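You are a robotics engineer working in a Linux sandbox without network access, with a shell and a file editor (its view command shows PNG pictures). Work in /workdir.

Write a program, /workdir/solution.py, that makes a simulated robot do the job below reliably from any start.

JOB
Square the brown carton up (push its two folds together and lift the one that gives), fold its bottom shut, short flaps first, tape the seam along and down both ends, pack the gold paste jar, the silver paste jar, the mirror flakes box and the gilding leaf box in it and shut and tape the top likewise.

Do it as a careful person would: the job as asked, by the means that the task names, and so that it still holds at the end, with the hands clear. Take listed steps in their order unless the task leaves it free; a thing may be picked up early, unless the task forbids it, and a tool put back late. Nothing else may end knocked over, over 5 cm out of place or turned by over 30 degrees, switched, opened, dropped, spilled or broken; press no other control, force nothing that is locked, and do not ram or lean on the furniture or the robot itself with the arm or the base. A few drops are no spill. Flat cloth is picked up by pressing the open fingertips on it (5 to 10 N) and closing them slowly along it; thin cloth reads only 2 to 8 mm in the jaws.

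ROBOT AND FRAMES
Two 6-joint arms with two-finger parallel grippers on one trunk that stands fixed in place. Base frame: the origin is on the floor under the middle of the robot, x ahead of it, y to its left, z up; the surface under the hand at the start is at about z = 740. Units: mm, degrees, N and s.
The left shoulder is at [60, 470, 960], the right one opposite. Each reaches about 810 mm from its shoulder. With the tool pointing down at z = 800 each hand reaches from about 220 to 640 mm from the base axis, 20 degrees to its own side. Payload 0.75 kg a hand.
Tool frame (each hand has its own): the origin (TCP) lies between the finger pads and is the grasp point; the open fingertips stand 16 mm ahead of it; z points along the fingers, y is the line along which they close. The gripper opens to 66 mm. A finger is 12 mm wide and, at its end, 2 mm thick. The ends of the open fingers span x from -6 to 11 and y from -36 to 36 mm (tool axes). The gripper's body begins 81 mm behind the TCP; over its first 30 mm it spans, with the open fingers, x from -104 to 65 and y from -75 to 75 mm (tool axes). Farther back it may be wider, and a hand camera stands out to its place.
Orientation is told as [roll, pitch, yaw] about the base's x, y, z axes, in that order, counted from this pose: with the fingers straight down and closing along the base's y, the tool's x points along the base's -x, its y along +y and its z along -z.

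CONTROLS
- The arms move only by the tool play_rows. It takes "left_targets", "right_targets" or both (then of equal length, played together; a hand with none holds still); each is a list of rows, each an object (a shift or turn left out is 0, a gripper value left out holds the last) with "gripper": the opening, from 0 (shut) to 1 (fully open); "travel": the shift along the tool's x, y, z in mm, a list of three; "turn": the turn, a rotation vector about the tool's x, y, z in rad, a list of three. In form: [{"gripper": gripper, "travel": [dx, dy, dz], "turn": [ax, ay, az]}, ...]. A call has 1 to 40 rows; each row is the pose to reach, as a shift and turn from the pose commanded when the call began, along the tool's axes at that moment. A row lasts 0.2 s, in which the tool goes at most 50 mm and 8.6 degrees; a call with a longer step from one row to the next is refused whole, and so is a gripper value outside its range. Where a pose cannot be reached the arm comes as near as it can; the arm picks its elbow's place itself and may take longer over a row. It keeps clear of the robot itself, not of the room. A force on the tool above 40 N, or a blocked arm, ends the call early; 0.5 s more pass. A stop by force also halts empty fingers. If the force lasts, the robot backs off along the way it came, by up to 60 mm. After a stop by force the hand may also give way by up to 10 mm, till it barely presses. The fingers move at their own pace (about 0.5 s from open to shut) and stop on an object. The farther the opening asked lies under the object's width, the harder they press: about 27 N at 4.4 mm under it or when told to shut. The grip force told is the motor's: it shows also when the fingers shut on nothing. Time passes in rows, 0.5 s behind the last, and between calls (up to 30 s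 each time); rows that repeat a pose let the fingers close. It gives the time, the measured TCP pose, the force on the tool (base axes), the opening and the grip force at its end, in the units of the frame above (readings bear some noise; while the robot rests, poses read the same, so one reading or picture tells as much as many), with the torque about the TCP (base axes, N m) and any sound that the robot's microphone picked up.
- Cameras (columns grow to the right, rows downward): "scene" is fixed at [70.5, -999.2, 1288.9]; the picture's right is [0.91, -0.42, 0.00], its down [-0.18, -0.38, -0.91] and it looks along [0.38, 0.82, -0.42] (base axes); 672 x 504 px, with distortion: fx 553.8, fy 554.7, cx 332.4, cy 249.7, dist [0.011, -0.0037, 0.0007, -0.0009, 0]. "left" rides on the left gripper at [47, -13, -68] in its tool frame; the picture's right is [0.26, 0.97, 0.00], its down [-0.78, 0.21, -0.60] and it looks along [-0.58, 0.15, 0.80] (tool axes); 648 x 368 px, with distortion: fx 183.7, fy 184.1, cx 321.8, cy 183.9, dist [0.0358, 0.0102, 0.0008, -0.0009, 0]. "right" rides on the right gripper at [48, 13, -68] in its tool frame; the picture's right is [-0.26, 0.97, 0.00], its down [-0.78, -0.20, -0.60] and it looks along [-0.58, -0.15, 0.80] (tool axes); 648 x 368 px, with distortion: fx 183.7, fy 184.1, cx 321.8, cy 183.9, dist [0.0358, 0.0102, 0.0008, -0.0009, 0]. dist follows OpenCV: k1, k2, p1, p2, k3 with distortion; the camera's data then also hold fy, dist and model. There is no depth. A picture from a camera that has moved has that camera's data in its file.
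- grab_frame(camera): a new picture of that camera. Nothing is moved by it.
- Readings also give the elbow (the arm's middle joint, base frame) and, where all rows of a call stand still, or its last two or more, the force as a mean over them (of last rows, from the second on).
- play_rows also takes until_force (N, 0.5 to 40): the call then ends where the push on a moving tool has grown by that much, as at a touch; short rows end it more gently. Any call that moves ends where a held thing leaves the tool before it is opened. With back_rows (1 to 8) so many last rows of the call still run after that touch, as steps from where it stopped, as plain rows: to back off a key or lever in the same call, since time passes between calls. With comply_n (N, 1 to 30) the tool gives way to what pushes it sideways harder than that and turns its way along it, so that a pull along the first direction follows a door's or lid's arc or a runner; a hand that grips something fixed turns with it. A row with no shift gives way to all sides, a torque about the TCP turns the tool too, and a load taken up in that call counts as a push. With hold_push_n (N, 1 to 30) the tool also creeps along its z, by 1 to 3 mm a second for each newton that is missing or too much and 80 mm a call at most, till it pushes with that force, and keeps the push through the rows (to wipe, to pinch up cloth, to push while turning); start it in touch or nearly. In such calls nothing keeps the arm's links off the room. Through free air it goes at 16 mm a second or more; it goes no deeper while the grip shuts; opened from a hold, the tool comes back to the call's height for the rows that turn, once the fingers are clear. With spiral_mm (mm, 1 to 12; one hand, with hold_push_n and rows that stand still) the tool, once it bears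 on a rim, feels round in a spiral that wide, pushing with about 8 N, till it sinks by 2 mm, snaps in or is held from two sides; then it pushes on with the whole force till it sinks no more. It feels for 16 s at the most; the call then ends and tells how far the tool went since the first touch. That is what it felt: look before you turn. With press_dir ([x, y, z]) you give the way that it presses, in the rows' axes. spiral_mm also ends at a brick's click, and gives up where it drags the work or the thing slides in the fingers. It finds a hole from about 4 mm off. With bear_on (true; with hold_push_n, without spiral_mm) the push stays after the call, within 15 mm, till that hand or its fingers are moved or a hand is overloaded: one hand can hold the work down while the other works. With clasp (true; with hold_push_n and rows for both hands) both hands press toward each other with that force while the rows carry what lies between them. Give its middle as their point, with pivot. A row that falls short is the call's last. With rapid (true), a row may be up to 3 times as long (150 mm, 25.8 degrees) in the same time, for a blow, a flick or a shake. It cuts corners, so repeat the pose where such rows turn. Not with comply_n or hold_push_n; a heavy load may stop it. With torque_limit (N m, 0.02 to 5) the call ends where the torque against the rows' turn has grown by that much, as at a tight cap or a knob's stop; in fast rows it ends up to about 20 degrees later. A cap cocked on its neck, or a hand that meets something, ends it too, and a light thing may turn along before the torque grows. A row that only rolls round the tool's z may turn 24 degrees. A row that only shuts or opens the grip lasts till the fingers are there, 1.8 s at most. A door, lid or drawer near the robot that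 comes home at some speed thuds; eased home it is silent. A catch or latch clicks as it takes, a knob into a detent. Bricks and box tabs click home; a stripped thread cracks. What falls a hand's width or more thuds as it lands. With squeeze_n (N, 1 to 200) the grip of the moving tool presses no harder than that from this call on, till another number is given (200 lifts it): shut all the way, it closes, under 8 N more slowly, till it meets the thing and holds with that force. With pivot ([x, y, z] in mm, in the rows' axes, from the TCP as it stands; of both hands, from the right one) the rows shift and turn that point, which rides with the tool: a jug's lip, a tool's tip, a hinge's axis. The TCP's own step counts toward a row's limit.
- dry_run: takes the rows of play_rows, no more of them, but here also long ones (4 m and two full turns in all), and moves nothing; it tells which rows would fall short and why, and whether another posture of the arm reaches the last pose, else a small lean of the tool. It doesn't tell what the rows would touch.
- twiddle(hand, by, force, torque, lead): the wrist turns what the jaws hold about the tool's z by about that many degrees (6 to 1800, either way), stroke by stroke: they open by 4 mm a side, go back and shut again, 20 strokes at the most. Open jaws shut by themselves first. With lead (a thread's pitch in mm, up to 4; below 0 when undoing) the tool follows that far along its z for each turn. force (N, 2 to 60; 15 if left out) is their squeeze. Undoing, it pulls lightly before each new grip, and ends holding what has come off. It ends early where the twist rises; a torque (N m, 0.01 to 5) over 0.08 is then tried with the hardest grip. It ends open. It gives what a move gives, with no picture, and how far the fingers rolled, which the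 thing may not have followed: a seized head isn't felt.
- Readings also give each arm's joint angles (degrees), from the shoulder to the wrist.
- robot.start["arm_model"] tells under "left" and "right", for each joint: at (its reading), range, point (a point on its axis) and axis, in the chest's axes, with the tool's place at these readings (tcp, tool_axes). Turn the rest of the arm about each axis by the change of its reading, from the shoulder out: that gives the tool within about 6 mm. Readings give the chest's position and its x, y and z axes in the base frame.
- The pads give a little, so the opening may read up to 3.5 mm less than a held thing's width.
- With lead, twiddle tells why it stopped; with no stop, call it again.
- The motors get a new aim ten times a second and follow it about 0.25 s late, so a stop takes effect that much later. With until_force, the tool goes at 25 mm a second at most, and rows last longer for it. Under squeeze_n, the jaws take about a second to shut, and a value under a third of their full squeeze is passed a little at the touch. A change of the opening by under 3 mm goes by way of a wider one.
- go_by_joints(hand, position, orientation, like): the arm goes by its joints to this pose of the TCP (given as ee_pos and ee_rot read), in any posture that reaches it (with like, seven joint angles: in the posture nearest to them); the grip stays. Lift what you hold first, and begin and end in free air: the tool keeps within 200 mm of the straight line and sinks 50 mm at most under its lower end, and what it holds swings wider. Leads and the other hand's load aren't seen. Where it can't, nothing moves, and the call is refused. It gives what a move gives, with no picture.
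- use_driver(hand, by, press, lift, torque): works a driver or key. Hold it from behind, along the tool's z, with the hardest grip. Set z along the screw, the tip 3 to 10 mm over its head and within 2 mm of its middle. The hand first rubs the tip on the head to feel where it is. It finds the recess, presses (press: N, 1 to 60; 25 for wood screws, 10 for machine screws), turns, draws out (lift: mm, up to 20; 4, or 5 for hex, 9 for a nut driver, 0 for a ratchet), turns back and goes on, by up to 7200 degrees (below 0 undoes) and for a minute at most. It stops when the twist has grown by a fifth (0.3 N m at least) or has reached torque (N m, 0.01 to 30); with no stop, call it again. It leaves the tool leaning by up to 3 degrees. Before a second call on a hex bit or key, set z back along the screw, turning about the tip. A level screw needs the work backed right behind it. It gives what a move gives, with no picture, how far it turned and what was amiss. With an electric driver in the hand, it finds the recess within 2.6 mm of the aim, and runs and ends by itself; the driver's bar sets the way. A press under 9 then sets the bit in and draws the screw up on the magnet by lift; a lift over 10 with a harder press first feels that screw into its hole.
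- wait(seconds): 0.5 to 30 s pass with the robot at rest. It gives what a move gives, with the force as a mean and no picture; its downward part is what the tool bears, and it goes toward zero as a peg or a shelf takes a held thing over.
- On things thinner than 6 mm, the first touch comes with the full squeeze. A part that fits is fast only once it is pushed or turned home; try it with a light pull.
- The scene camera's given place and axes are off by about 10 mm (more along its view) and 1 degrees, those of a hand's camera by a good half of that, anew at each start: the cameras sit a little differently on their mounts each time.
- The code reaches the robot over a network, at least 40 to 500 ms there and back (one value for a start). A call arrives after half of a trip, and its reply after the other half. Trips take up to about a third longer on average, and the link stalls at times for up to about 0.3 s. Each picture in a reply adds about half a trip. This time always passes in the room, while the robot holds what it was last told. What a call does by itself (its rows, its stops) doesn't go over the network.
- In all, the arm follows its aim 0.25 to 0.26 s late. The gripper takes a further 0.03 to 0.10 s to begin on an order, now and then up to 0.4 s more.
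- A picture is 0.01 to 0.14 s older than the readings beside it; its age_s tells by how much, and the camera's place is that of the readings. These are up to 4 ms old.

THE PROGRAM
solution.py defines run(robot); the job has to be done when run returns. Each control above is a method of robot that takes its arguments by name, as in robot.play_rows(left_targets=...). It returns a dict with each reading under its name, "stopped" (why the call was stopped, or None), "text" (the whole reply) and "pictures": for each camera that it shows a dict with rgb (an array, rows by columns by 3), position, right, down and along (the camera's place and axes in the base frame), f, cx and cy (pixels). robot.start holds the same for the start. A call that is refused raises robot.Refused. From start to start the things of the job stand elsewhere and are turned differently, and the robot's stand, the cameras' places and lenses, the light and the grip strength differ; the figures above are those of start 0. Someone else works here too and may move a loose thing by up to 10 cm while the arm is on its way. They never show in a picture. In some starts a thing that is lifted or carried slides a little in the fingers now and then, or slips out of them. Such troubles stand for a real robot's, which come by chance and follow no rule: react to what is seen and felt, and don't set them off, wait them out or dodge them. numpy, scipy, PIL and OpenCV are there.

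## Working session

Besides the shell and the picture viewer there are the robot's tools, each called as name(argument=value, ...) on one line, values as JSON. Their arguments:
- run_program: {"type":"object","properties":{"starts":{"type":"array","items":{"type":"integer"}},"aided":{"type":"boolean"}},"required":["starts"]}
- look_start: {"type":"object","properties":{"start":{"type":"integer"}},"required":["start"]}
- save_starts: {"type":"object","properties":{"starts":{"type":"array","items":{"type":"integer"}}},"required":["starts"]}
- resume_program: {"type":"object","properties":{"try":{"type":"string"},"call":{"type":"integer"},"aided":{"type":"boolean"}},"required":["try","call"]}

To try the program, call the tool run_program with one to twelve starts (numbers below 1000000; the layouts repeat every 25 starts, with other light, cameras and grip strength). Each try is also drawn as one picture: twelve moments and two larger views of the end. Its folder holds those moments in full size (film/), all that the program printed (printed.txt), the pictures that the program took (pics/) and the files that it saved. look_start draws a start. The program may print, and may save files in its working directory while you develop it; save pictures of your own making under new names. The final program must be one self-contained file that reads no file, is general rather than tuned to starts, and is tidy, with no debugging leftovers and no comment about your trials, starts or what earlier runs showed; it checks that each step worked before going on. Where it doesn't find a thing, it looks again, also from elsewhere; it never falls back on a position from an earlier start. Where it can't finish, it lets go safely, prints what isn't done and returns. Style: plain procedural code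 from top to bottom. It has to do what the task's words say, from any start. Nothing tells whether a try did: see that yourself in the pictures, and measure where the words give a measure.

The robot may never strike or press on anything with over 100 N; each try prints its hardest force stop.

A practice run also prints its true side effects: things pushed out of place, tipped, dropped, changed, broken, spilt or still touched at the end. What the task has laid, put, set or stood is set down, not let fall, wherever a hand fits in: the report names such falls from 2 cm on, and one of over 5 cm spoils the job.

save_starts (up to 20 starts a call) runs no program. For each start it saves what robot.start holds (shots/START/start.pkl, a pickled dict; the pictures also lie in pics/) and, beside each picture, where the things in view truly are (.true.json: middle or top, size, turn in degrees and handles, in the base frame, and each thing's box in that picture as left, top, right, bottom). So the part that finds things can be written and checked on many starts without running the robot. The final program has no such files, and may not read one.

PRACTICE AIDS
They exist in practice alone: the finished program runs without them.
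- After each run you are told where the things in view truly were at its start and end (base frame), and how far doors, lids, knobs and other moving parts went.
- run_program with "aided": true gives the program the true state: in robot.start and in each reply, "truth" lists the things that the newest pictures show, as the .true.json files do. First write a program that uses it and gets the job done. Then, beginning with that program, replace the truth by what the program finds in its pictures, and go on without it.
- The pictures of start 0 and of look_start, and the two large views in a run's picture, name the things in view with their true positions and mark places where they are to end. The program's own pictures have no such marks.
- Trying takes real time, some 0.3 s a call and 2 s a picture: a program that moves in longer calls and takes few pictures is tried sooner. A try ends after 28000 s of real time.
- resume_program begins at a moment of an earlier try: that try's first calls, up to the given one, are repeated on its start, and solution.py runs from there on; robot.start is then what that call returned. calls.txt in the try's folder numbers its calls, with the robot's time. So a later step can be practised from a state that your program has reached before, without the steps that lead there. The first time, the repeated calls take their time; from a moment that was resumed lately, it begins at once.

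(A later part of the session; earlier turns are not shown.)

run_program(starts=[300,301,303,304,306,307,308,309,313,314])

```text
start 300: the program ran to its end; ended at 810 s after 536 calls; force stops 0; side effects: none; picture: runs/065_start300/film.png
truly, at the start (base frame, mm): brown carton middle [331.0, -67.0, 742.0], turned -74.0 degrees; gold paste jar middle [598.0, 205.0, 758.0], turned -50.0 degrees; brown carton inside top [293.0, -79.0, 813.0], turned -74.0 degrees; silver paste jar middle [368.0, 260.0, 758.0], turned -60.0 degrees; mirror flakes box middle [598.0, 104.0, 757.0], turned -165.0 degrees; gilding leaf box middle [406.0, 113.0, 754.0], turned -152.0 degrees; brown carton left wall middle [323.0, -39.0, 748.0], turned to 2.0 degrees (shut 90.0, open 0.0); brown carton back wall middle [371.0, -202.0, 751.0], turned to 178.0 degrees (shut 90.0, open 0.0); brown carton left bottom flap middle [248.0, -60.0, 748.0], turned to 0.0 degrees (shut 90.0, open 0.0); brown carton front bottom flap middle [253.0, -90.0, 742.0], turned to 0.0 degrees (shut 90.0, open 0.0); brown carton left top flap middle [397.0, -17.0, 748.0], turned to 0.0 degrees (shut 90.0, open 0.0); brown carton back bottom flap middle [293.0, -225.0, 751.0], turned to 0.0 degrees (shut 90.0, open 0.0); brown carton front top flap middle [409.0, -45.0, 742.0], turned to 0.0 degrees (shut 90.0, open 0.0); brown carton back top flap middle [449.0, -179.0, 751.0], turned to 0.0 degrees (shut 90.0, open 0.0); brown carton right wall middle [379.0, -231.0, 744.0], turned to 2.0 degrees (shut 90.0, open 0.0); brown carton right bottom flap middle [305.0, -252.0, 744.0], turned to -0.0 degrees (shut 90.0, open 0.0)
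truly, at the end (base frame, mm): brown carton middle [380.0, 32.0, 787.0], turned -11.0 degrees; red tape gun middle [443.0, -471.0, 769.0], turned -13.0 degrees; brown carton back wall middle [353.0, -109.0, 787.0], turned to 90.2 degrees (shut 90.0, open 0.0); brown carton back top flap middle [359.0, -74.0, 833.0], turned to 90.0 degrees (shut 90.0, open 0.0); brown carton left top flap middle [301.0, -26.0, 829.0], turned to 90.0 degrees (shut 90.0, open 0.0); brown carton back bottom flap middle [359.0, -74.0, 742.0], turned to 90.0 degrees (shut 90.0, open 0.0); brown carton front top flap middle [373.0, -3.0, 833.0], turned to 90.3 degrees (shut 90.0, open 0.0); brown carton right wall middle [466.0, -59.0, 787.0], turned to 89.8 degrees (shut 90.0, open 0.0); brown carton left wall middle [266.0, -19.0, 787.0], turned to 89.8 degrees (shut 90.0, open 0.0); mirror ring middle [430.0, -695.0, 744.0], turned -90.0 degrees
truly, parts that move: brown carton left wall turns from 90 (shut) to 0 (open) degrees: 2 at the start, 2 to 135 on the way, 89.8 at the end; brown carton back wall turns from 90 (shut) to 0 (open) degrees: 178 at the start, 45 to 178 on the way, 90.2 at the end; brown carton left bottom flap turns from 90 (shut) to 0 (open) degrees: 0 at the start, 0 to 155 on the way, 89.7 at the end; brown carton front bottom flap turns from 90 (shut) to 0 (open) degrees: 0 at the start, -2.6 to 90.3 on the way, 90 at the end; brown carton left top flap turns from 90 (shut) to 0 (open) degrees: 0 at the start, 0 to 131.2 on the way, 90 at the end; brown carton back bottom flap turns from 90 (shut) to 0 (open) degrees: 0 at the start, -10.3 to 90.4 on the way, 90 at the end; brown carton front top flap turns from 90 (shut) to 0 (open) degrees: 0 at the start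, -95.4 to 90.3 on the way, 90.3 at the end; brown carton back top flap turns from 90 (shut) to 0 (open) degrees: 0 at the start, -98.8 to 90.3 on the way, 90 at the end

start 301: the program ran to its end; ended at 1048 s after 552 calls; force stops 0; side effects: none; picture: runs/065_start301/film.png
truly, at the start (base frame, mm): brown carton middle [412.0, -181.0, 742.0], turned -39.0 degrees; gold paste jar middle [563.0, 130.0, 758.0], turned 138.0 degrees; brown carton inside top [387.0, -212.0, 813.0], turned -39.0 degrees; silver paste jar middle [475.0, 141.0, 758.0], turned 152.0 degrees; mirror flakes box middle [506.0, -13.0, 757.0], turned -113.0 degrees; gilding leaf box middle [374.0, 139.0, 754.0], turned 121.0 degrees; brown carton back bottom flap middle [469.0, -332.0, 751.0], turned to 0.0 degrees (shut 90.0, open 0.0); brown carton back wall middle [521.0, -269.0, 751.0], turned to 178.0 degrees (shut 90.0, open 0.0); brown carton right bottom flap middle [495.0, -348.0, 744.0], turned to -0.0 degrees (shut 90.0, open 0.0); brown carton front bottom flap middle [361.0, -244.0, 742.0], turned to 0.0 degrees (shut 90.0, open 0.0); brown carton right wall middle [544.0, -288.0, 744.0], turned to 2.0 degrees (shut 90.0, open 0.0); brown carton left bottom flap middle [340.0, -222.0, 748.0], turned to 0.0 degrees (shut 90.0, open 0.0); brown carton left wall middle [389.0, -162.0, 748.0], turned to 2.0 degrees (shut 90.0, open 0.0); red tape gun middle [428.0, -476.0, 769.0], turned 22.0 degrees; brown carton back top flap middle [572.0, -206.0, 751.0], turned to 0.0 degrees (shut 90.0, open 0.0); brown carton right top flap middle [593.0, -228.0, 744.0], turned to -0.0 degrees (shut 90.0, open 0.0)
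truly, at the end (base frame, mm): brown carton middle [382.0, 37.0, 787.0], turned -11.0 degrees; red tape gun middle [437.0, -472.0, 769.0], turned 22.0 degrees; brown carton back top flap middle [360.0, -69.0, 833.0], turned to 90.1 degrees (shut 90.0, open 0.0); brown carton back wall middle [353.0, -104.0, 787.0], turned to 89.4 degrees (shut 90.0, open 0.0); brown carton right top flap middle [432.0, -46.0, 829.0], turned to 90.0 degrees (shut 90.0, open 0.0); brown carton left top flap middle [302.0, -21.0, 829.0], turned to 90.0 degrees (shut 90.0, open 0.0); brown carton back bottom flap middle [360.0, -69.0, 742.0], turned to 90.0 degrees (shut 90.0, open 0.0); brown carton front top flap middle [375.0, 2.0, 833.0], turned to 90.3 degrees (shut 90.0, open 0.0); brown carton right wall middle [467.0, -53.0, 787.0], turned to 90.6 degrees (shut 90.0, open 0.0); brown carton left wall middle [267.0, -14.0, 787.0], turned to 90.6 degrees (shut 90.0, open 0.0)
truly, parts that move: brown carton back bottom flap turns from 90 (shut) to 0 (open) degrees: 0 at the start, -10.3 to 90.4 on the way, 90 at the end; brown carton back wall turns from 90 (shut) to 0 (open) degrees: 178 at the start, 45 to 178 on the way, 89.4 at the end; brown carton right bottom flap turns from 90 (shut) to 0 (open) degrees: -0 at the start, -0 to 151.2 on the way, 89.7 at the end; brown carton front bottom flap turns from 90 (shut) to 0 (open) degrees: 0 at the start, -1.1 to 90.4 on the way, 90 at the end; brown carton right wall turns from 90 (shut) to 0 (open) degrees: 2 at the start, 2 to 135 on the way, 90.6 at the end; brown carton left bottom flap turns from 90 (shut) to 0 (open) degrees: 0 at the start, 0 to 152.4 on the way, 89.7 at the end; brown carton left wall turns from 90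 (shut) to 0 (open) degrees: 2 at the start, 2 to 135 on the way, 90.6 at the end; brown carton back top flap turns from 90 (shut) to 0 (open) degrees: 0 at the start, -99.4 to 90.3 on the way, 90.1 at the end

start 303: the program ran to its end; ended at 1312 s after 729 calls; force stops 0; side effects: none; picture: runs/065_start303/film.png
truly, at the start (base frame, mm): brown carton middle [456.0, -247.0, 742.0], turned -28.0 degrees; gold paste jar middle [372.0, -47.0, 758.0], turned 172.0 degrees; brown carton inside top [437.0, -282.0, 813.0], turned -28.0 degrees; silver paste jar middle [566.0, -46.0, 758.0], turned 27.0 degrees; mirror flakes box middle [453.0, -38.0, 757.0], turned -89.0 degrees; gilding leaf box middle [463.0, 127.0, 754.0], turned -19.0 degrees; brown carton left bottom flap middle [393.0, -302.0, 748.0], turned to 0.0 degrees (shut 90.0, open 0.0); brown carton front bottom flap middle [418.0, -319.0, 742.0], turned to 0.0 degrees (shut 90.0, open 0.0); brown carton left wall middle [429.0, -233.0, 748.0], turned to 2.0 degrees (shut 90.0, open 0.0); brown carton back bottom flap middle [542.0, -384.0, 751.0], turned to 0.0 degrees (shut 90.0, open 0.0); brown carton right bottom flap middle [571.0, -394.0, 744.0], turned to -0.0 degrees (shut 90.0, open 0.0); brown carton back wall middle [580.0, -312.0, 751.0], turned to 178.0 degrees (shut 90.0, open 0.0); red tape gun middle [501.0, -562.0, 769.0], turned 20.0 degrees; brown carton left top flap middle [465.0, -164.0, 748.0], turned to 0.0 degrees (shut 90.0, open 0.0); brown carton front top flap middle [493.0, -175.0, 742.0], turned to 0.0 degrees (shut 90.0, open 0.0); brown carton back top flap middle [617.0, -240.0, 751.0], turned to 0.0 degrees (shut 90.0, open 0.0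)
truly, at the end (base frame, mm): brown carton middle [401.0, 33.0, 787.0], turned -12.0 degrees; brown carton back top flap middle [385.0, -74.0, 833.0], turned to 90.1 degrees (shut 90.0, open 0.0); brown carton back wall middle [377.0, -109.0, 787.0], turned to 92.8 degrees (shut 90.0, open 0.0); red tape gun middle [504.0, -560.0, 769.0], turned 21.0 degrees; brown carton right top flap middle [453.0, -53.0, 829.0], turned to 90.0 degrees (shut 90.0, open 0.0); brown carton left top flap middle [325.0, -22.0, 829.0], turned to 90.0 degrees (shut 90.0, open 0.0); brown carton back bottom flap middle [385.0, -74.0, 742.0], turned to 90.0 degrees (shut 90.0, open 0.0); brown carton front top flap middle [393.0, -2.0, 833.0], turned to 90.3 degrees (shut 90.0, open 0.0); brown carton left wall middle [289.0, -16.0, 787.0], turned to 87.2 degrees (shut 90.0, open 0.0); brown carton right wall middle [489.0, -59.0, 787.0], turned to 87.2 degrees (shut 90.0, open 0.0)
truly, parts that move: brown carton left bottom flap turns from 90 (shut) to 0 (open) degrees: 0 at the start, 0 to 154 on the way, 89.7 at the end; brown carton front bottom flap turns from 90 (shut) to 0 (open) degrees: 0 at the start, 0 to 90.4 on the way, 90 at the end; brown carton left wall turns from 90 (shut) to 0 (open) degrees: 2 at the start, 2 to 135 on the way, 87.2 at the end; brown carton back bottom flap turns from 90 (shut) to 0 (open) degrees: 0 at the start, -8.9 to 90.4 on the way, 90 at the end; brown carton right bottom flap turns from 90 (shut) to 0 (open) degrees: -0 at the start, -0 to 154.1 on the way, 89.7 at the end; brown carton back wall turns from 90 (shut) to 0 (open) degrees: 178 at the start, 45 to 178 on the way, 92.8 at the end; brown carton left top flap turns from 90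 (shut) to 0 (open) degrees: 0 at the start, 0 to 129.4 on the way, 90 at the end; brown carton front top flap turns from 90 (shut) to 0 (open) degrees: 0 at the start, -94.1 to 90.3 on the way, 90.3 at the end

start 304: the program ran to its end; ended at 829 s after 529 calls; force stops 0; side effects: none; picture: runs/065_start304/film.png
truly, at the start (base frame, mm): brown carton middle [336.0, -99.0, 742.0], turned -63.0 degrees; gold paste jar middle [313.0, 186.0, 758.0], turned -153.0 degrees; brown carton inside top [301.0, -117.0, 813.0], turned -63.0 degrees; silver paste jar middle [618.0, 43.0, 758.0], turned 137.0 degrees; mirror flakes box middle [393.0, 84.0, 757.0], turned 69.0 degrees; gilding leaf box middle [562.0, -83.0, 754.0], turned -128.0 degrees; brown carton left bottom flap middle [253.0, -107.0, 748.0], turned to 0.0 degrees (shut 90.0, open 0.0); brown carton left wall middle [322.0, -72.0, 748.0], turned to 2.0 degrees (shut 90.0, open 0.0); brown carton front bottom flap middle [264.0, -136.0, 742.0], turned to 0.0 degrees (shut 90.0, open 0.0); brown carton back bottom flap middle [327.0, -261.0, 751.0], turned to 0.0 degrees (shut 90.0, open 0.0); brown carton back wall middle [400.0, -224.0, 751.0], turned to 178.0 degrees (shut 90.0, open 0.0); brown carton left top flap middle [391.0, -37.0, 748.0], turned to 0.0 degrees (shut 90.0, open 0.0); brown carton front top flap middle [409.0, -62.0, 742.0], turned to 0.0 degrees (shut 90.0, open 0.0); brown carton right bottom flap middle [344.0, -286.0, 744.0], turned to -0.0 degrees (shut 90.0, open 0.0); brown carton right wall middle [413.0, -251.0, 744.0], turned to 2.0 degrees (shut 90.0, open 0.0); brown carton back top flap middle [472.0, -187.0, 751.0], turned to 0.0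 degrees (shut 90.0, open 0.0)
truly, at the end (base frame, mm): brown carton middle [380.0, 40.0, 787.0], turned -13.0 degrees; red tape gun middle [433.0, -554.0, 769.0], turned 24.0 degrees; brown carton back wall middle [349.0, -100.0, 787.0], turned to 90.3 degrees (shut 90.0, open 0.0); brown carton back top flap middle [357.0, -66.0, 833.0], turned to 90.2 degrees (shut 90.0, open 0.0); brown carton right top flap middle [429.0, -45.0, 829.0], turned to 89.9 degrees (shut 90.0, open 0.0); brown carton left top flap middle [300.0, -16.0, 829.0], turned to 89.9 degrees (shut 90.0, open 0.0); brown carton front top flap middle [372.0, 5.0, 833.0], turned to 90.2 degrees (shut 90.0, open 0.0); brown carton back bottom flap middle [357.0, -66.0, 742.0], turned to 90.0 degrees (shut 90.0, open 0.0); brown carton right wall middle [464.0, -52.0, 787.0], turned to 89.7 degrees (shut 90.0, open 0.0); brown carton left wall middle [265.0, -8.0, 787.0], turned to 89.7 degrees (shut 90.0, open 0.0)
truly, parts that move: brown carton left bottom flap turns from 90 (shut) to 0 (open) degrees: 0 at the start, 0 to 152.6 on the way, 89.7 at the end; brown carton left wall turns from 90 (shut) to 0 (open) degrees: 2 at the start, 2 to 135 on the way, 89.7 at the end; brown carton front bottom flap turns from 90 (shut) to 0 (open) degrees: 0 at the start, -1.8 to 90.4 on the way, 90 at the end; brown carton back bottom flap turns from 90 (shut) to 0 (open) degrees: 0 at the start, -10.1 to 90.4 on the way, 90 at the end; brown carton back wall turns from 90 (shut) to 0 (open) degrees: 178 at the start, 45 to 178 on the way, 90.3 at the end; brown carton left top flap turns from 90 (shut) to 0 (open) degrees: 0 at the start, 0 to 124 on the way, 89.9 at the end; brown carton front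 top flap turns from 90 (shut) to 0 (open) degrees: 0 at the start, -92.4 to 90.3 on the way, 90.2 at the end; brown carton right bottom flap turns from 90 (shut) to 0 (open) degrees: -0 at the start, -0 to 155.8 on the way, 89.7 at the end

start 306: the program ran to its end; ended at 912 s after 506 calls; force stops 0; side effects: none; picture: runs/065_start306/film.png
truly, at the start (base frame, mm): brown carton middle [387.0, -180.0, 742.0], turned -67.0 degrees; gold paste jar middle [207.0, -32.0, 758.0], turned 5.0 degrees; brown carton inside top [351.0, -196.0, 813.0], turned -67.0 degrees; silver paste jar middle [500.0, 97.0, 758.0], turned 88.0 degrees; mirror flakes box middle [301.0, 57.0, 757.0], turned 0.0 degrees; gilding leaf box middle [523.0, -6.0, 754.0], turned 17.0 degrees; brown carton back wall middle [442.0, -309.0, 751.0], turned to 178.0 degrees (shut 90.0, open 0.0); brown carton back bottom flap middle [367.0, -341.0, 751.0], turned to 0.0 degrees (shut 90.0, open 0.0); brown carton right bottom flap middle [382.0, -367.0, 744.0], turned to -0.0 degrees (shut 90.0, open 0.0); brown carton right wall middle [454.0, -337.0, 744.0], turned to 2.0 degrees (shut 90.0, open 0.0); brown carton front bottom flap middle [312.0, -212.0, 742.0], turned to 0.0 degrees (shut 90.0, open 0.0); brown carton back top flap middle [517.0, -277.0, 751.0], turned to 0.0 degrees (shut 90.0, open 0.0); brown carton left bottom flap middle [304.0, -183.0, 748.0], turned to 0.0 degrees (shut 90.0, open 0.0); brown carton left wall middle [375.0, -153.0, 748.0], turned to 2.0 degrees (shut 90.0, open 0.0); brown carton right top flap middle [525.0, -307.0, 744.0], turned to -0.0 degrees (shut 90.0, open 0.0); brown carton front top flap middle [462.0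, -149.0, 742.0], turned to 0.0 degrees (shut 90.0, open 0.0)
truly, at the end (base frame, mm): brown carton middle [385.0, 36.0, 787.0], turned -11.0 degrees; brown carton back wall middle [356.0, -105.0, 787.0], turned to 89.9 degrees (shut 90.0, open 0.0); brown carton back top flap middle [363.0, -70.0, 833.0], turned to 90.1 degrees (shut 90.0, open 0.0); red tape gun middle [402.0, -607.0, 769.0], turned 9.0 degrees; brown carton left top flap middle [306.0, -21.0, 829.0], turned to 90.0 degrees (shut 90.0, open 0.0); brown carton front top flap middle [378.0, 1.0, 833.0], turned to 90.3 degrees (shut 90.0, open 0.0); brown carton right wall middle [470.0, -54.0, 787.0], turned to 90.1 degrees (shut 90.0, open 0.0); brown carton left wall middle [271.0, -14.0, 787.0], turned to 90.1 degrees (shut 90.0, open 0.0)
truly, parts that move: brown carton back wall turns from 90 (shut) to 0 (open) degrees: 178 at the start, 45 to 178 on the way, 89.9 at the end; brown carton back bottom flap turns from 90 (shut) to 0 (open) degrees: 0 at the start, -9.5 to 90.4 on the way, 90 at the end; brown carton right bottom flap turns from 90 (shut) to 0 (open) degrees: -0 at the start, -0 to 153.2 on the way, 89.7 at the end; brown carton right wall turns from 90 (shut) to 0 (open) degrees: 2 at the start, 2 to 135 on the way, 90.1 at the end; brown carton front bottom flap turns from 90 (shut) to 0 (open) degrees: 0 at the start, -1.5 to 90.4 on the way, 90 at the end; brown carton back top flap turns from 90 (shut) to 0 (open) degrees: 0 at the start, -100.8 to 90.3 on the way, 90.1 at the end; brown carton left bottom flap turns from 90 (shut) to 0 (open) degrees: 0 at the start, 0 to 151.7 on the way, 89.7 at the end; brown carton left wall turns from 90 (shut) to 0 (open) degrees: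 2 at the start, 2 to 135 on the way, 90.1 at the end

start 307: the program ran to its end; ended at 1011 s after 546 calls; force stops 0; side effects: none; picture: runs/065_start307/film.png
truly, at the start (base frame, mm): brown carton middle [355.0, -29.0, 742.0], turned -97.0 degrees; gold paste jar middle [338.0, 167.0, 758.0], turned 19.0 degrees; brown carton inside top [315.0, -24.0, 813.0], turned -97.0 degrees; silver paste jar middle [446.0, 137.0, 758.0], turned -123.0 degrees; mirror flakes box middle [610.0, 169.0, 757.0], turned 85.0 degrees; gilding leaf box middle [431.0, 245.0, 754.0], turned -179.0 degrees; brown carton left wall middle [358.0, 1.0, 748.0], turned to 2.0 degrees (shut 90.0, open 0.0); brown carton left bottom flap middle [281.0, 10.0, 748.0], turned to 0.0 degrees (shut 90.0, open 0.0); brown carton back wall middle [338.0, -167.0, 751.0], turned to 178.0 degrees (shut 90.0, open 0.0); brown carton front bottom flap middle [274.0, -19.0, 742.0], turned to 0.0 degrees (shut 90.0, open 0.0); brown carton left top flap middle [435.0, -8.0, 748.0], turned to 0.0 degrees (shut 90.0, open 0.0); brown carton front top flap middle [435.0, -38.0, 742.0], turned to 0.0 degrees (shut 90.0, open 0.0); brown carton back bottom flap middle [257.0, -158.0, 751.0], turned to 0.0 degrees (shut 90.0, open 0.0); brown carton back top flap middle [419.0, -177.0, 751.0], turned to 0.0 degrees (shut 90.0, open 0.0)
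truly, at the end (base frame, mm): brown carton middle [381.0, 39.0, 787.0], turned -12.0 degrees; red tape gun middle [437.0, -455.0, 769.0], turned 18.0 degrees; brown carton back wall middle [350.0, -102.0, 787.0], turned to 89.3 degrees (shut 90.0, open 0.0); brown carton back top flap middle [357.0, -67.0, 833.0], turned to 90.1 degrees (shut 90.0, open 0.0); brown carton right top flap middle [431.0, -45.0, 829.0], turned to 90.0 degrees (shut 90.0, open 0.0); brown carton left top flap middle [301.0, -18.0, 829.0], turned to 90.0 degrees (shut 90.0, open 0.0); brown carton front top flap middle [374.0, 4.0, 833.0], turned to 90.3 degrees (shut 90.0, open 0.0); brown carton left wall middle [266.0, -11.0, 787.0], turned to 90.7 degrees (shut 90.0, open 0.0)
truly, parts that move: brown carton left wall turns from 90 (shut) to 0 (open) degrees: 2 at the start, 2 to 135 on the way, 90.7 at the end; brown carton left bottom flap turns from 90 (shut) to 0 (open) degrees: 0 at the start, 0 to 154.9 on the way, 89.7 at the end; brown carton back wall turns from 90 (shut) to 0 (open) degrees: 178 at the start, 45 to 178 on the way, 89.3 at the end; brown carton front bottom flap turns from 90 (shut) to 0 (open) degrees: 0 at the start, 0 to 90.4 on the way, 90 at the end; brown carton left top flap turns from 90 (shut) to 0 (open) degrees: 0 at the start, 0 to 129.1 on the way, 90 at the end; brown carton front top flap turns from 90 (shut) to 0 (open) degrees: 0 at the start, -96.5 to 90.3 on the way, 90.3 at the end; brown carton back bottom flap turns from 90 (shut) to 0 (open) degrees: 0 at the start, -9.2 to 90.4 on the way, 90 at the end; brown carton back top flap turns from 90 (shut) to 0 (open) degrees: 0 at the start, -100.1 to 90.3 on the way, 90.1 at the end

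start 308: the program ran to its end; ended at 1074 s after 582 calls; force stops 0; side effects: none; picture: runs/065_start308/film.png
truly, at the start (base frame, mm): brown carton middle [405.0, -260.0, 742.0], turned -90.0 degrees; gold paste jar middle [430.0, 67.0, 758.0], turned 121.0 degrees; brown carton inside top [365.0, -260.0, 813.0], turned -90.0 degrees; silver paste jar middle [321.0, 92.0, 758.0], turned -31.0 degrees; mirror flakes box middle [533.0, 46.0, 757.0], turned -21.0 degrees; gilding leaf box middle [593.0, -94.0, 754.0], turned -74.0 degrees; brown carton back wall middle [405.0, -400.0, 751.0], turned to 178.0 degrees (shut 90.0, open 0.0); brown carton back top flap middle [486.0, -400.0, 751.0], turned to 0.0 degrees (shut 90.0, open 0.0); brown carton back bottom flap middle [324.0, -400.0, 751.0], turned to 0.0 degrees (shut 90.0, open 0.0); brown carton right bottom flap middle [328.0, -430.0, 744.0], turned to -0.0 degrees (shut 90.0, open 0.0); brown carton front top flap middle [486.0, -260.0, 742.0], turned to 0.0 degrees (shut 90.0, open 0.0); brown carton left wall middle [405.0, -230.0, 748.0], turned to 2.0 degrees (shut 90.0, open 0.0); brown carton left top flap middle [482.0, -230.0, 748.0], turned to 0.0 degrees (shut 90.0, open 0.0); brown carton front bottom flap middle [324.0, -260.0, 742.0], turned to 0.0 degrees (shut 90.0, open 0.0); brown carton left bottom flap middle [328.0, -230.0, 748.0], turned to 0.0 degrees (shut 90.0, open 0.0); red tape gun middle [439.0, -626.0, 769.0], turned 10.0 degrees
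truly, at the end (base frame, mm): brown carton middle [376.0, 42.0, 787.0], turned -10.0 degrees; brown carton back wall middle [352.0, -100.0, 787.0], turned to 90.7 degrees (shut 90.0, open 0.0); brown carton back top flap middle [359.0, -65.0, 833.0], turned to 90.1 degrees (shut 90.0, open 0.0); red tape gun middle [439.0, -627.0, 769.0], turned 8.0 degrees; brown carton left top flap middle [299.0, -17.0, 829.0], turned to 90.0 degrees (shut 90.0, open 0.0); brown carton front top flap middle [370.0, 7.0, 833.0], turned to 90.3 degrees (shut 90.0, open 0.0); brown carton left wall middle [264.0, -11.0, 787.0], turned to 89.3 degrees (shut 90.0, open 0.0)
truly, parts that move: brown carton back wall turns from 90 (shut) to 0 (open) degrees: 178 at the start, 45 to 178 on the way, 90.7 at the end; brown carton back top flap turns from 90 (shut) to 0 (open) degrees: 0 at the start, -100.1 to 90.3 on the way, 90.1 at the end; brown carton back bottom flap turns from 90 (shut) to 0 (open) degrees: 0 at the start, -9 to 90.4 on the way, 90 at the end; brown carton right bottom flap turns from 90 (shut) to 0 (open) degrees: -0 at the start, -0 to 153.6 on the way, 89.7 at the end; brown carton front top flap turns from 90 (shut) to 0 (open) degrees: 0 at the start, -96.7 to 90.3 on the way, 90.3 at the end; brown carton left wall turns from 90 (shut) to 0 (open) degrees: 2 at the start, 2 to 135 on the way, 89.3 at the end; brown carton left top flap turns from 90 (shut) to 0 (open) degrees: 0 at the start, 0 to 130.7 on the way, 90 at the end; brown carton front bottom flap turns from 90 (shut) to 0 (open) degrees: 0 at the start, -2.6 to 90.4 on the way, 90 at the end

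start 309: the program ran to its end; ended at 1044 s after 569 calls; force stops 0; side effects: none; picture: runs/065_start309/film.png
truly, at the start (base frame, mm): brown carton middle [480.0, -130.0, 742.0], turned -113.0 degrees; gold paste jar middle [591.0, 186.0, 758.0], turned 84.0 degrees; brown carton inside top [444.0, -114.0, 813.0], turned -113.0 degrees; silver paste jar middle [429.0, 40.0, 758.0], turned -40.0 degrees; mirror flakes box middle [344.0, 96.0, 757.0], turned 104.0 degrees; gilding leaf box middle [550.0, 45.0, 754.0], turned -74.0 degrees; brown carton back bottom flap middle [350.0, -226.0, 751.0], turned to 0.0 degrees (shut 90.0, open 0.0); brown carton back wall middle [425.0, -258.0, 751.0], turned to 178.0 degrees (shut 90.0, open 0.0); brown carton right bottom flap middle [342.0, -255.0, 744.0], turned to -0.0 degrees (shut 90.0, open 0.0); brown carton back top flap middle [500.0, -291.0, 751.0], turned to 0.0 degrees (shut 90.0, open 0.0); brown carton front bottom flap middle [406.0, -98.0, 742.0], turned to 0.0 degrees (shut 90.0, open 0.0); brown carton left bottom flap middle [421.0, -72.0, 748.0], turned to 0.0 degrees (shut 90.0, open 0.0); brown carton left wall middle [492.0, -102.0, 748.0], turned to 2.0 degrees (shut 90.0, open 0.0); brown carton front top flap middle [555.0, -162.0, 742.0], turned to 0.0 degrees (shut 90.0, open 0.0); brown carton left top flap middle [563.0, -133.0, 748.0], turned to 0.0 degrees (shut 90.0, open 0.0); red tape gun middle [450.0, -477.0, 769.0], turned 10.0 degrees
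truly, at the end (base frame, mm): brown carton middle [379.0, 45.0, 787.0], turned -13.0 degrees; red tape gun middle [453.0, -479.0, 769.0], turned 10.0 degrees; brown carton back wall middle [346.0, -95.0, 787.0], turned to 89.9 degrees (shut 90.0, open 0.0); brown carton back top flap middle [354.0, -60.0, 833.0], turned to 90.0 degrees (shut 90.0, open 0.0); brown carton left top flap middle [298.0, -10.0, 829.0], turned to 90.0 degrees (shut 90.0, open 0.0); brown carton front top flap middle [371.0, 10.0, 833.0], turned to 90.3 degrees (shut 90.0, open 0.0); brown carton left wall middle [263.0, -2.0, 787.0], turned to 90.1 degrees (shut 90.0, open 0.0)
truly, parts that move: brown carton back bottom flap turns from 90 (shut) to 0 (open) degrees: 0 at the start, -8.8 to 90.4 on the way, 90 at the end; brown carton back wall turns from 90 (shut) to 0 (open) degrees: 178 at the start, 45 to 178 on the way, 89.9 at the end; brown carton right bottom flap turns from 90 (shut) to 0 (open) degrees: -0 at the start, -0 to 155 on the way, 89.7 at the end; brown carton back top flap turns from 90 (shut) to 0 (open) degrees: 0 at the start, -102.1 to 90.4 on the way, 90 at the end; brown carton front bottom flap turns from 90 (shut) to 0 (open) degrees: 0 at the start, -0.1 to 90.4 on the way, 90 at the end; brown carton left bottom flap turns from 90 (shut) to 0 (open) degrees: 0 at the start, 0 to 154.8 on the way, 89.7 at the end; brown carton left wall turns from 90 (shut) to 0 (open) degrees: 2 at the start, 2 to 135 on the way, 90.1 at the end; brown carton front top flap turns from 90 (shut) to 0 (open) degrees: 0 at the start, -95 to 90.3 on the way, 90.3 at the end

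start 313: the program ran to its end; ended at 999 s after 513 calls; force stops 0; side effects: none; picture: runs/065_start313/film.png
truly, at the start (base frame, mm): brown carton middle [405.0, -110.0, 742.0], turned -90.0 degrees; gold paste jar middle [586.0, 137.0, 758.0], turned 128.0 degrees; brown carton inside top [365.0, -110.0, 813.0], turned -90.0 degrees; silver paste jar middle [299.0, 128.0, 758.0], turned -148.0 degrees; mirror flakes box middle [461.0, 40.0, 757.0], turned 99.0 degrees; gilding leaf box middle [434.0, 200.0, 754.0], turned -126.0 degrees; brown carton back wall middle [405.0, -250.0, 751.0], turned to 178.0 degrees (shut 90.0, open 0.0); brown carton back top flap middle [486.0, -250.0, 751.0], turned to 0.0 degrees (shut 90.0, open 0.0); brown carton back bottom flap middle [324.0, -250.0, 751.0], turned to 0.0 degrees (shut 90.0, open 0.0); brown carton left wall middle [405.0, -80.0, 748.0], turned to 2.0 degrees (shut 90.0, open 0.0); brown carton front top flap middle [486.0, -110.0, 742.0], turned to 0.0 degrees (shut 90.0, open 0.0); brown carton front bottom flap middle [324.0, -110.0, 742.0], turned to 0.0 degrees (shut 90.0, open 0.0); brown carton left top flap middle [482.0, -80.0, 748.0], turned to 0.0 degrees (shut 90.0, open 0.0); brown carton left bottom flap middle [328.0, -80.0, 748.0], turned to 0.0 degrees (shut 90.0, open 0.0); red tape gun middle [439.0, -476.0, 769.0], turned 10.0 degrees
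truly, at the end (base frame, mm): brown carton middle [372.0, 36.0, 787.0], turned -11.0 degrees; red tape gun middle [443.0, -478.0, 769.0], turned 8.0 degrees; brown carton back wall middle [343.0, -104.0, 787.0], turned to 89.5 degrees (shut 90.0, open 0.0); brown carton back top flap middle [350.0, -69.0, 833.0], turned to 90.1 degrees (shut 90.0, open 0.0); brown carton right top flap middle [423.0, -46.0, 829.0], turned to 90.0 degrees (shut 90.0, open 0.0); brown carton left top flap middle [293.0, -22.0, 829.0], turned to 90.0 degrees (shut 90.0, open 0.0); brown carton front top flap middle [365.0, 1.0, 833.0], turned to 90.3 degrees (shut 90.0, open 0.0); brown carton right wall middle [458.0, -54.0, 787.0], turned to 90.5 degrees (shut 90.0, open 0.0); brown carton left wall middle [258.0, -15.0, 787.0], turned to 90.5 degrees (shut 90.0, open 0.0)
truly, parts that move: brown carton back wall turns from 90 (shut) to 0 (open) degrees: 178 at the start, 45 to 178 on the way, 89.5 at the end; brown carton back top flap turns from 90 (shut) to 0 (open) degrees: 0 at the start, -101.6 to 90.3 on the way, 90.1 at the end; brown carton back bottom flap turns from 90 (shut) to 0 (open) degrees: 0 at the start, -9.6 to 90.4 on the way, 90 at the end; brown carton left wall turns from 90 (shut) to 0 (open) degrees: 2 at the start, 2 to 135 on the way, 90.5 at the end; brown carton front top flap turns from 90 (shut) to 0 (open) degrees: 0 at the start, -95.7 to 90.3 on the way, 90.3 at the end; brown carton front bottom flap turns from 90 (shut) to 0 (open) degrees: 0 at the start, -3.2 to 90.4 on the way, 90 at the end; brown carton left top flap turns from 90 (shut) to 0 (open) degrees: 0 at the start, 0 to 131.2 on the way, 90 at the end; brown carton left bottom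 flap turns from 90 (shut) to 0 (open) degrees: 0 at the start, 0 to 152.6 on the way, 89.7 at the end

start 314: the program ran to its end; ended at 1127 s after 557 calls; force stops 0; side effects: none; picture: runs/065_start314/film.png
truly, at the start (base frame, mm): brown carton middle [369.0, -242.0, 742.0], turned -85.0 degrees; gold paste jar middle [294.0, 83.0, 758.0], turned 95.0 degrees; brown carton inside top [329.0, -246.0, 813.0], turned -85.0 degrees; silver paste jar middle [585.0, -69.0, 758.0], turned -29.0 degrees; mirror flakes box middle [304.0, -37.0, 757.0], turned 141.0 degrees; gilding leaf box middle [451.0, 38.0, 754.0], turned -98.0 degrees; brown carton back bottom flap middle [299.0, -389.0, 751.0], turned to 0.0 degrees (shut 90.0, open 0.0); brown carton back wall middle [381.0, -382.0, 751.0], turned to 178.0 degrees (shut 90.0, open 0.0); brown carton front bottom flap middle [288.0, -249.0, 742.0], turned to 0.0 degrees (shut 90.0, open 0.0); brown carton back top flap middle [462.0, -375.0, 751.0], turned to 0.0 degrees (shut 90.0, open 0.0); brown carton left bottom flap middle [289.0, -219.0, 748.0], turned to 0.0 degrees (shut 90.0, open 0.0); brown carton left wall middle [366.0, -212.0, 748.0], turned to 2.0 degrees (shut 90.0, open 0.0); brown carton front top flap middle [450.0, -235.0, 742.0], turned to 0.0 degrees (shut 90.0, open 0.0); brown carton left top flap middle [443.0, -205.0, 748.0], turned to 0.0 degrees (shut 90.0, open 0.0); red tape gun middle [438.0, -604.0, 769.0], turned 8.0 degrees
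truly, at the end (base frame, mm): brown carton middle [389.0, 42.0, 787.0], turned -12.0 degrees; brown carton back wall middle [359.0, -99.0, 787.0], turned to 89.9 degrees (shut 90.0, open 0.0); brown carton back top flap middle [366.0, -64.0, 833.0], turned to 90.0 degrees (shut 90.0, open 0.0); red tape gun middle [441.0, -606.0, 769.0], turned 6.0 degrees; brown carton left top flap middle [309.0, -15.0, 829.0], turned to 90.0 degrees (shut 90.0, open 0.0); brown carton front top flap middle [382.0, 7.0, 833.0], turned to 90.3 degrees (shut 90.0, open 0.0); brown carton left wall middle [274.0, -8.0, 787.0], turned to 90.1 degrees (shut 90.0, open 0.0)
truly, parts that move: brown carton back bottom flap turns from 90 (shut) to 0 (open) degrees: 0 at the start, -8.8 to 90.5 on the way, 90 at the end; brown carton back wall turns from 90 (shut) to 0 (open) degrees: 178 at the start, 45 to 178 on the way, 89.9 at the end; brown carton front bottom flap turns from 90 (shut) to 0 (open) degrees: 0 at the start, -1.9 to 90.5 on the way, 90 at the end; brown carton back top flap turns from 90 (shut) to 0 (open) degrees: 0 at the start, -100.4 to 90.3 on the way, 90 at the end; brown carton left bottom flap turns from 90 (shut) to 0 (open) degrees: 0 at the start, 0 to 156.4 on the way, 89.8 at the end; brown carton left wall turns from 90 (shut) to 0 (open) degrees: 2 at the start, 2 to 135 on the way, 90.1 at the end; brown carton front top flap turns from 90 (shut) to 0 (open) degrees: 0 at the start, -94.9 to 90.3 on the way, 90.3 at the end; brown carton left top flap turns from 90 (shut) to 0 (open) degrees: 0 at the start, 0 to 131.1 on the way, 90 at the end
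```

```bash
cd /workdir/runs; for d in 065_*; do echo "--- $d"; cat $d/printed.txt | cut -c1-250; grep -c . $d/calls.txt; grep -i -E 'thud|left the tool|crack|snap|tear' $d/calls.txt | cut -c1-200; done; head -5 065_start300/calls.txt | cut -c1-300; ls 065_start300 065_start300/film; ls 065_start300/pics | tail -12
```

```text
--- 065_start300
536
--- 065_start301
552
--- 065_start303
729
--- 065_start304
529
--- 065_start306
506
--- 065_start307
546
--- 065_start308
582
--- 065_start309
569
--- 065_start313
513
--- 065_start314
557
1 0.8 s go_by_joints
2 1.5 s go_by_joints
3 3.3 s play_rows
4 3.4 s grab_frame
5 3.5 s grab_frame
065_start300:
calls.txt
film
film.png
pics
printed.txt
solution.py

065_start300/film:
00_0s.png
01_73s.png
02_137s.png
03_190s.png
04_233s.png
05_313s.png
06_421s.png
07_511s.png
08_593s.png
09_634s.png
10_731s.png
11_810s.png
517_right.json
517_right.png
518_scene.json
518_scene.png
563_right.json
563_right.png
565_right.json
565_right.png
566_left.json
566_left.png
567_scene.json
567_scene.png
```

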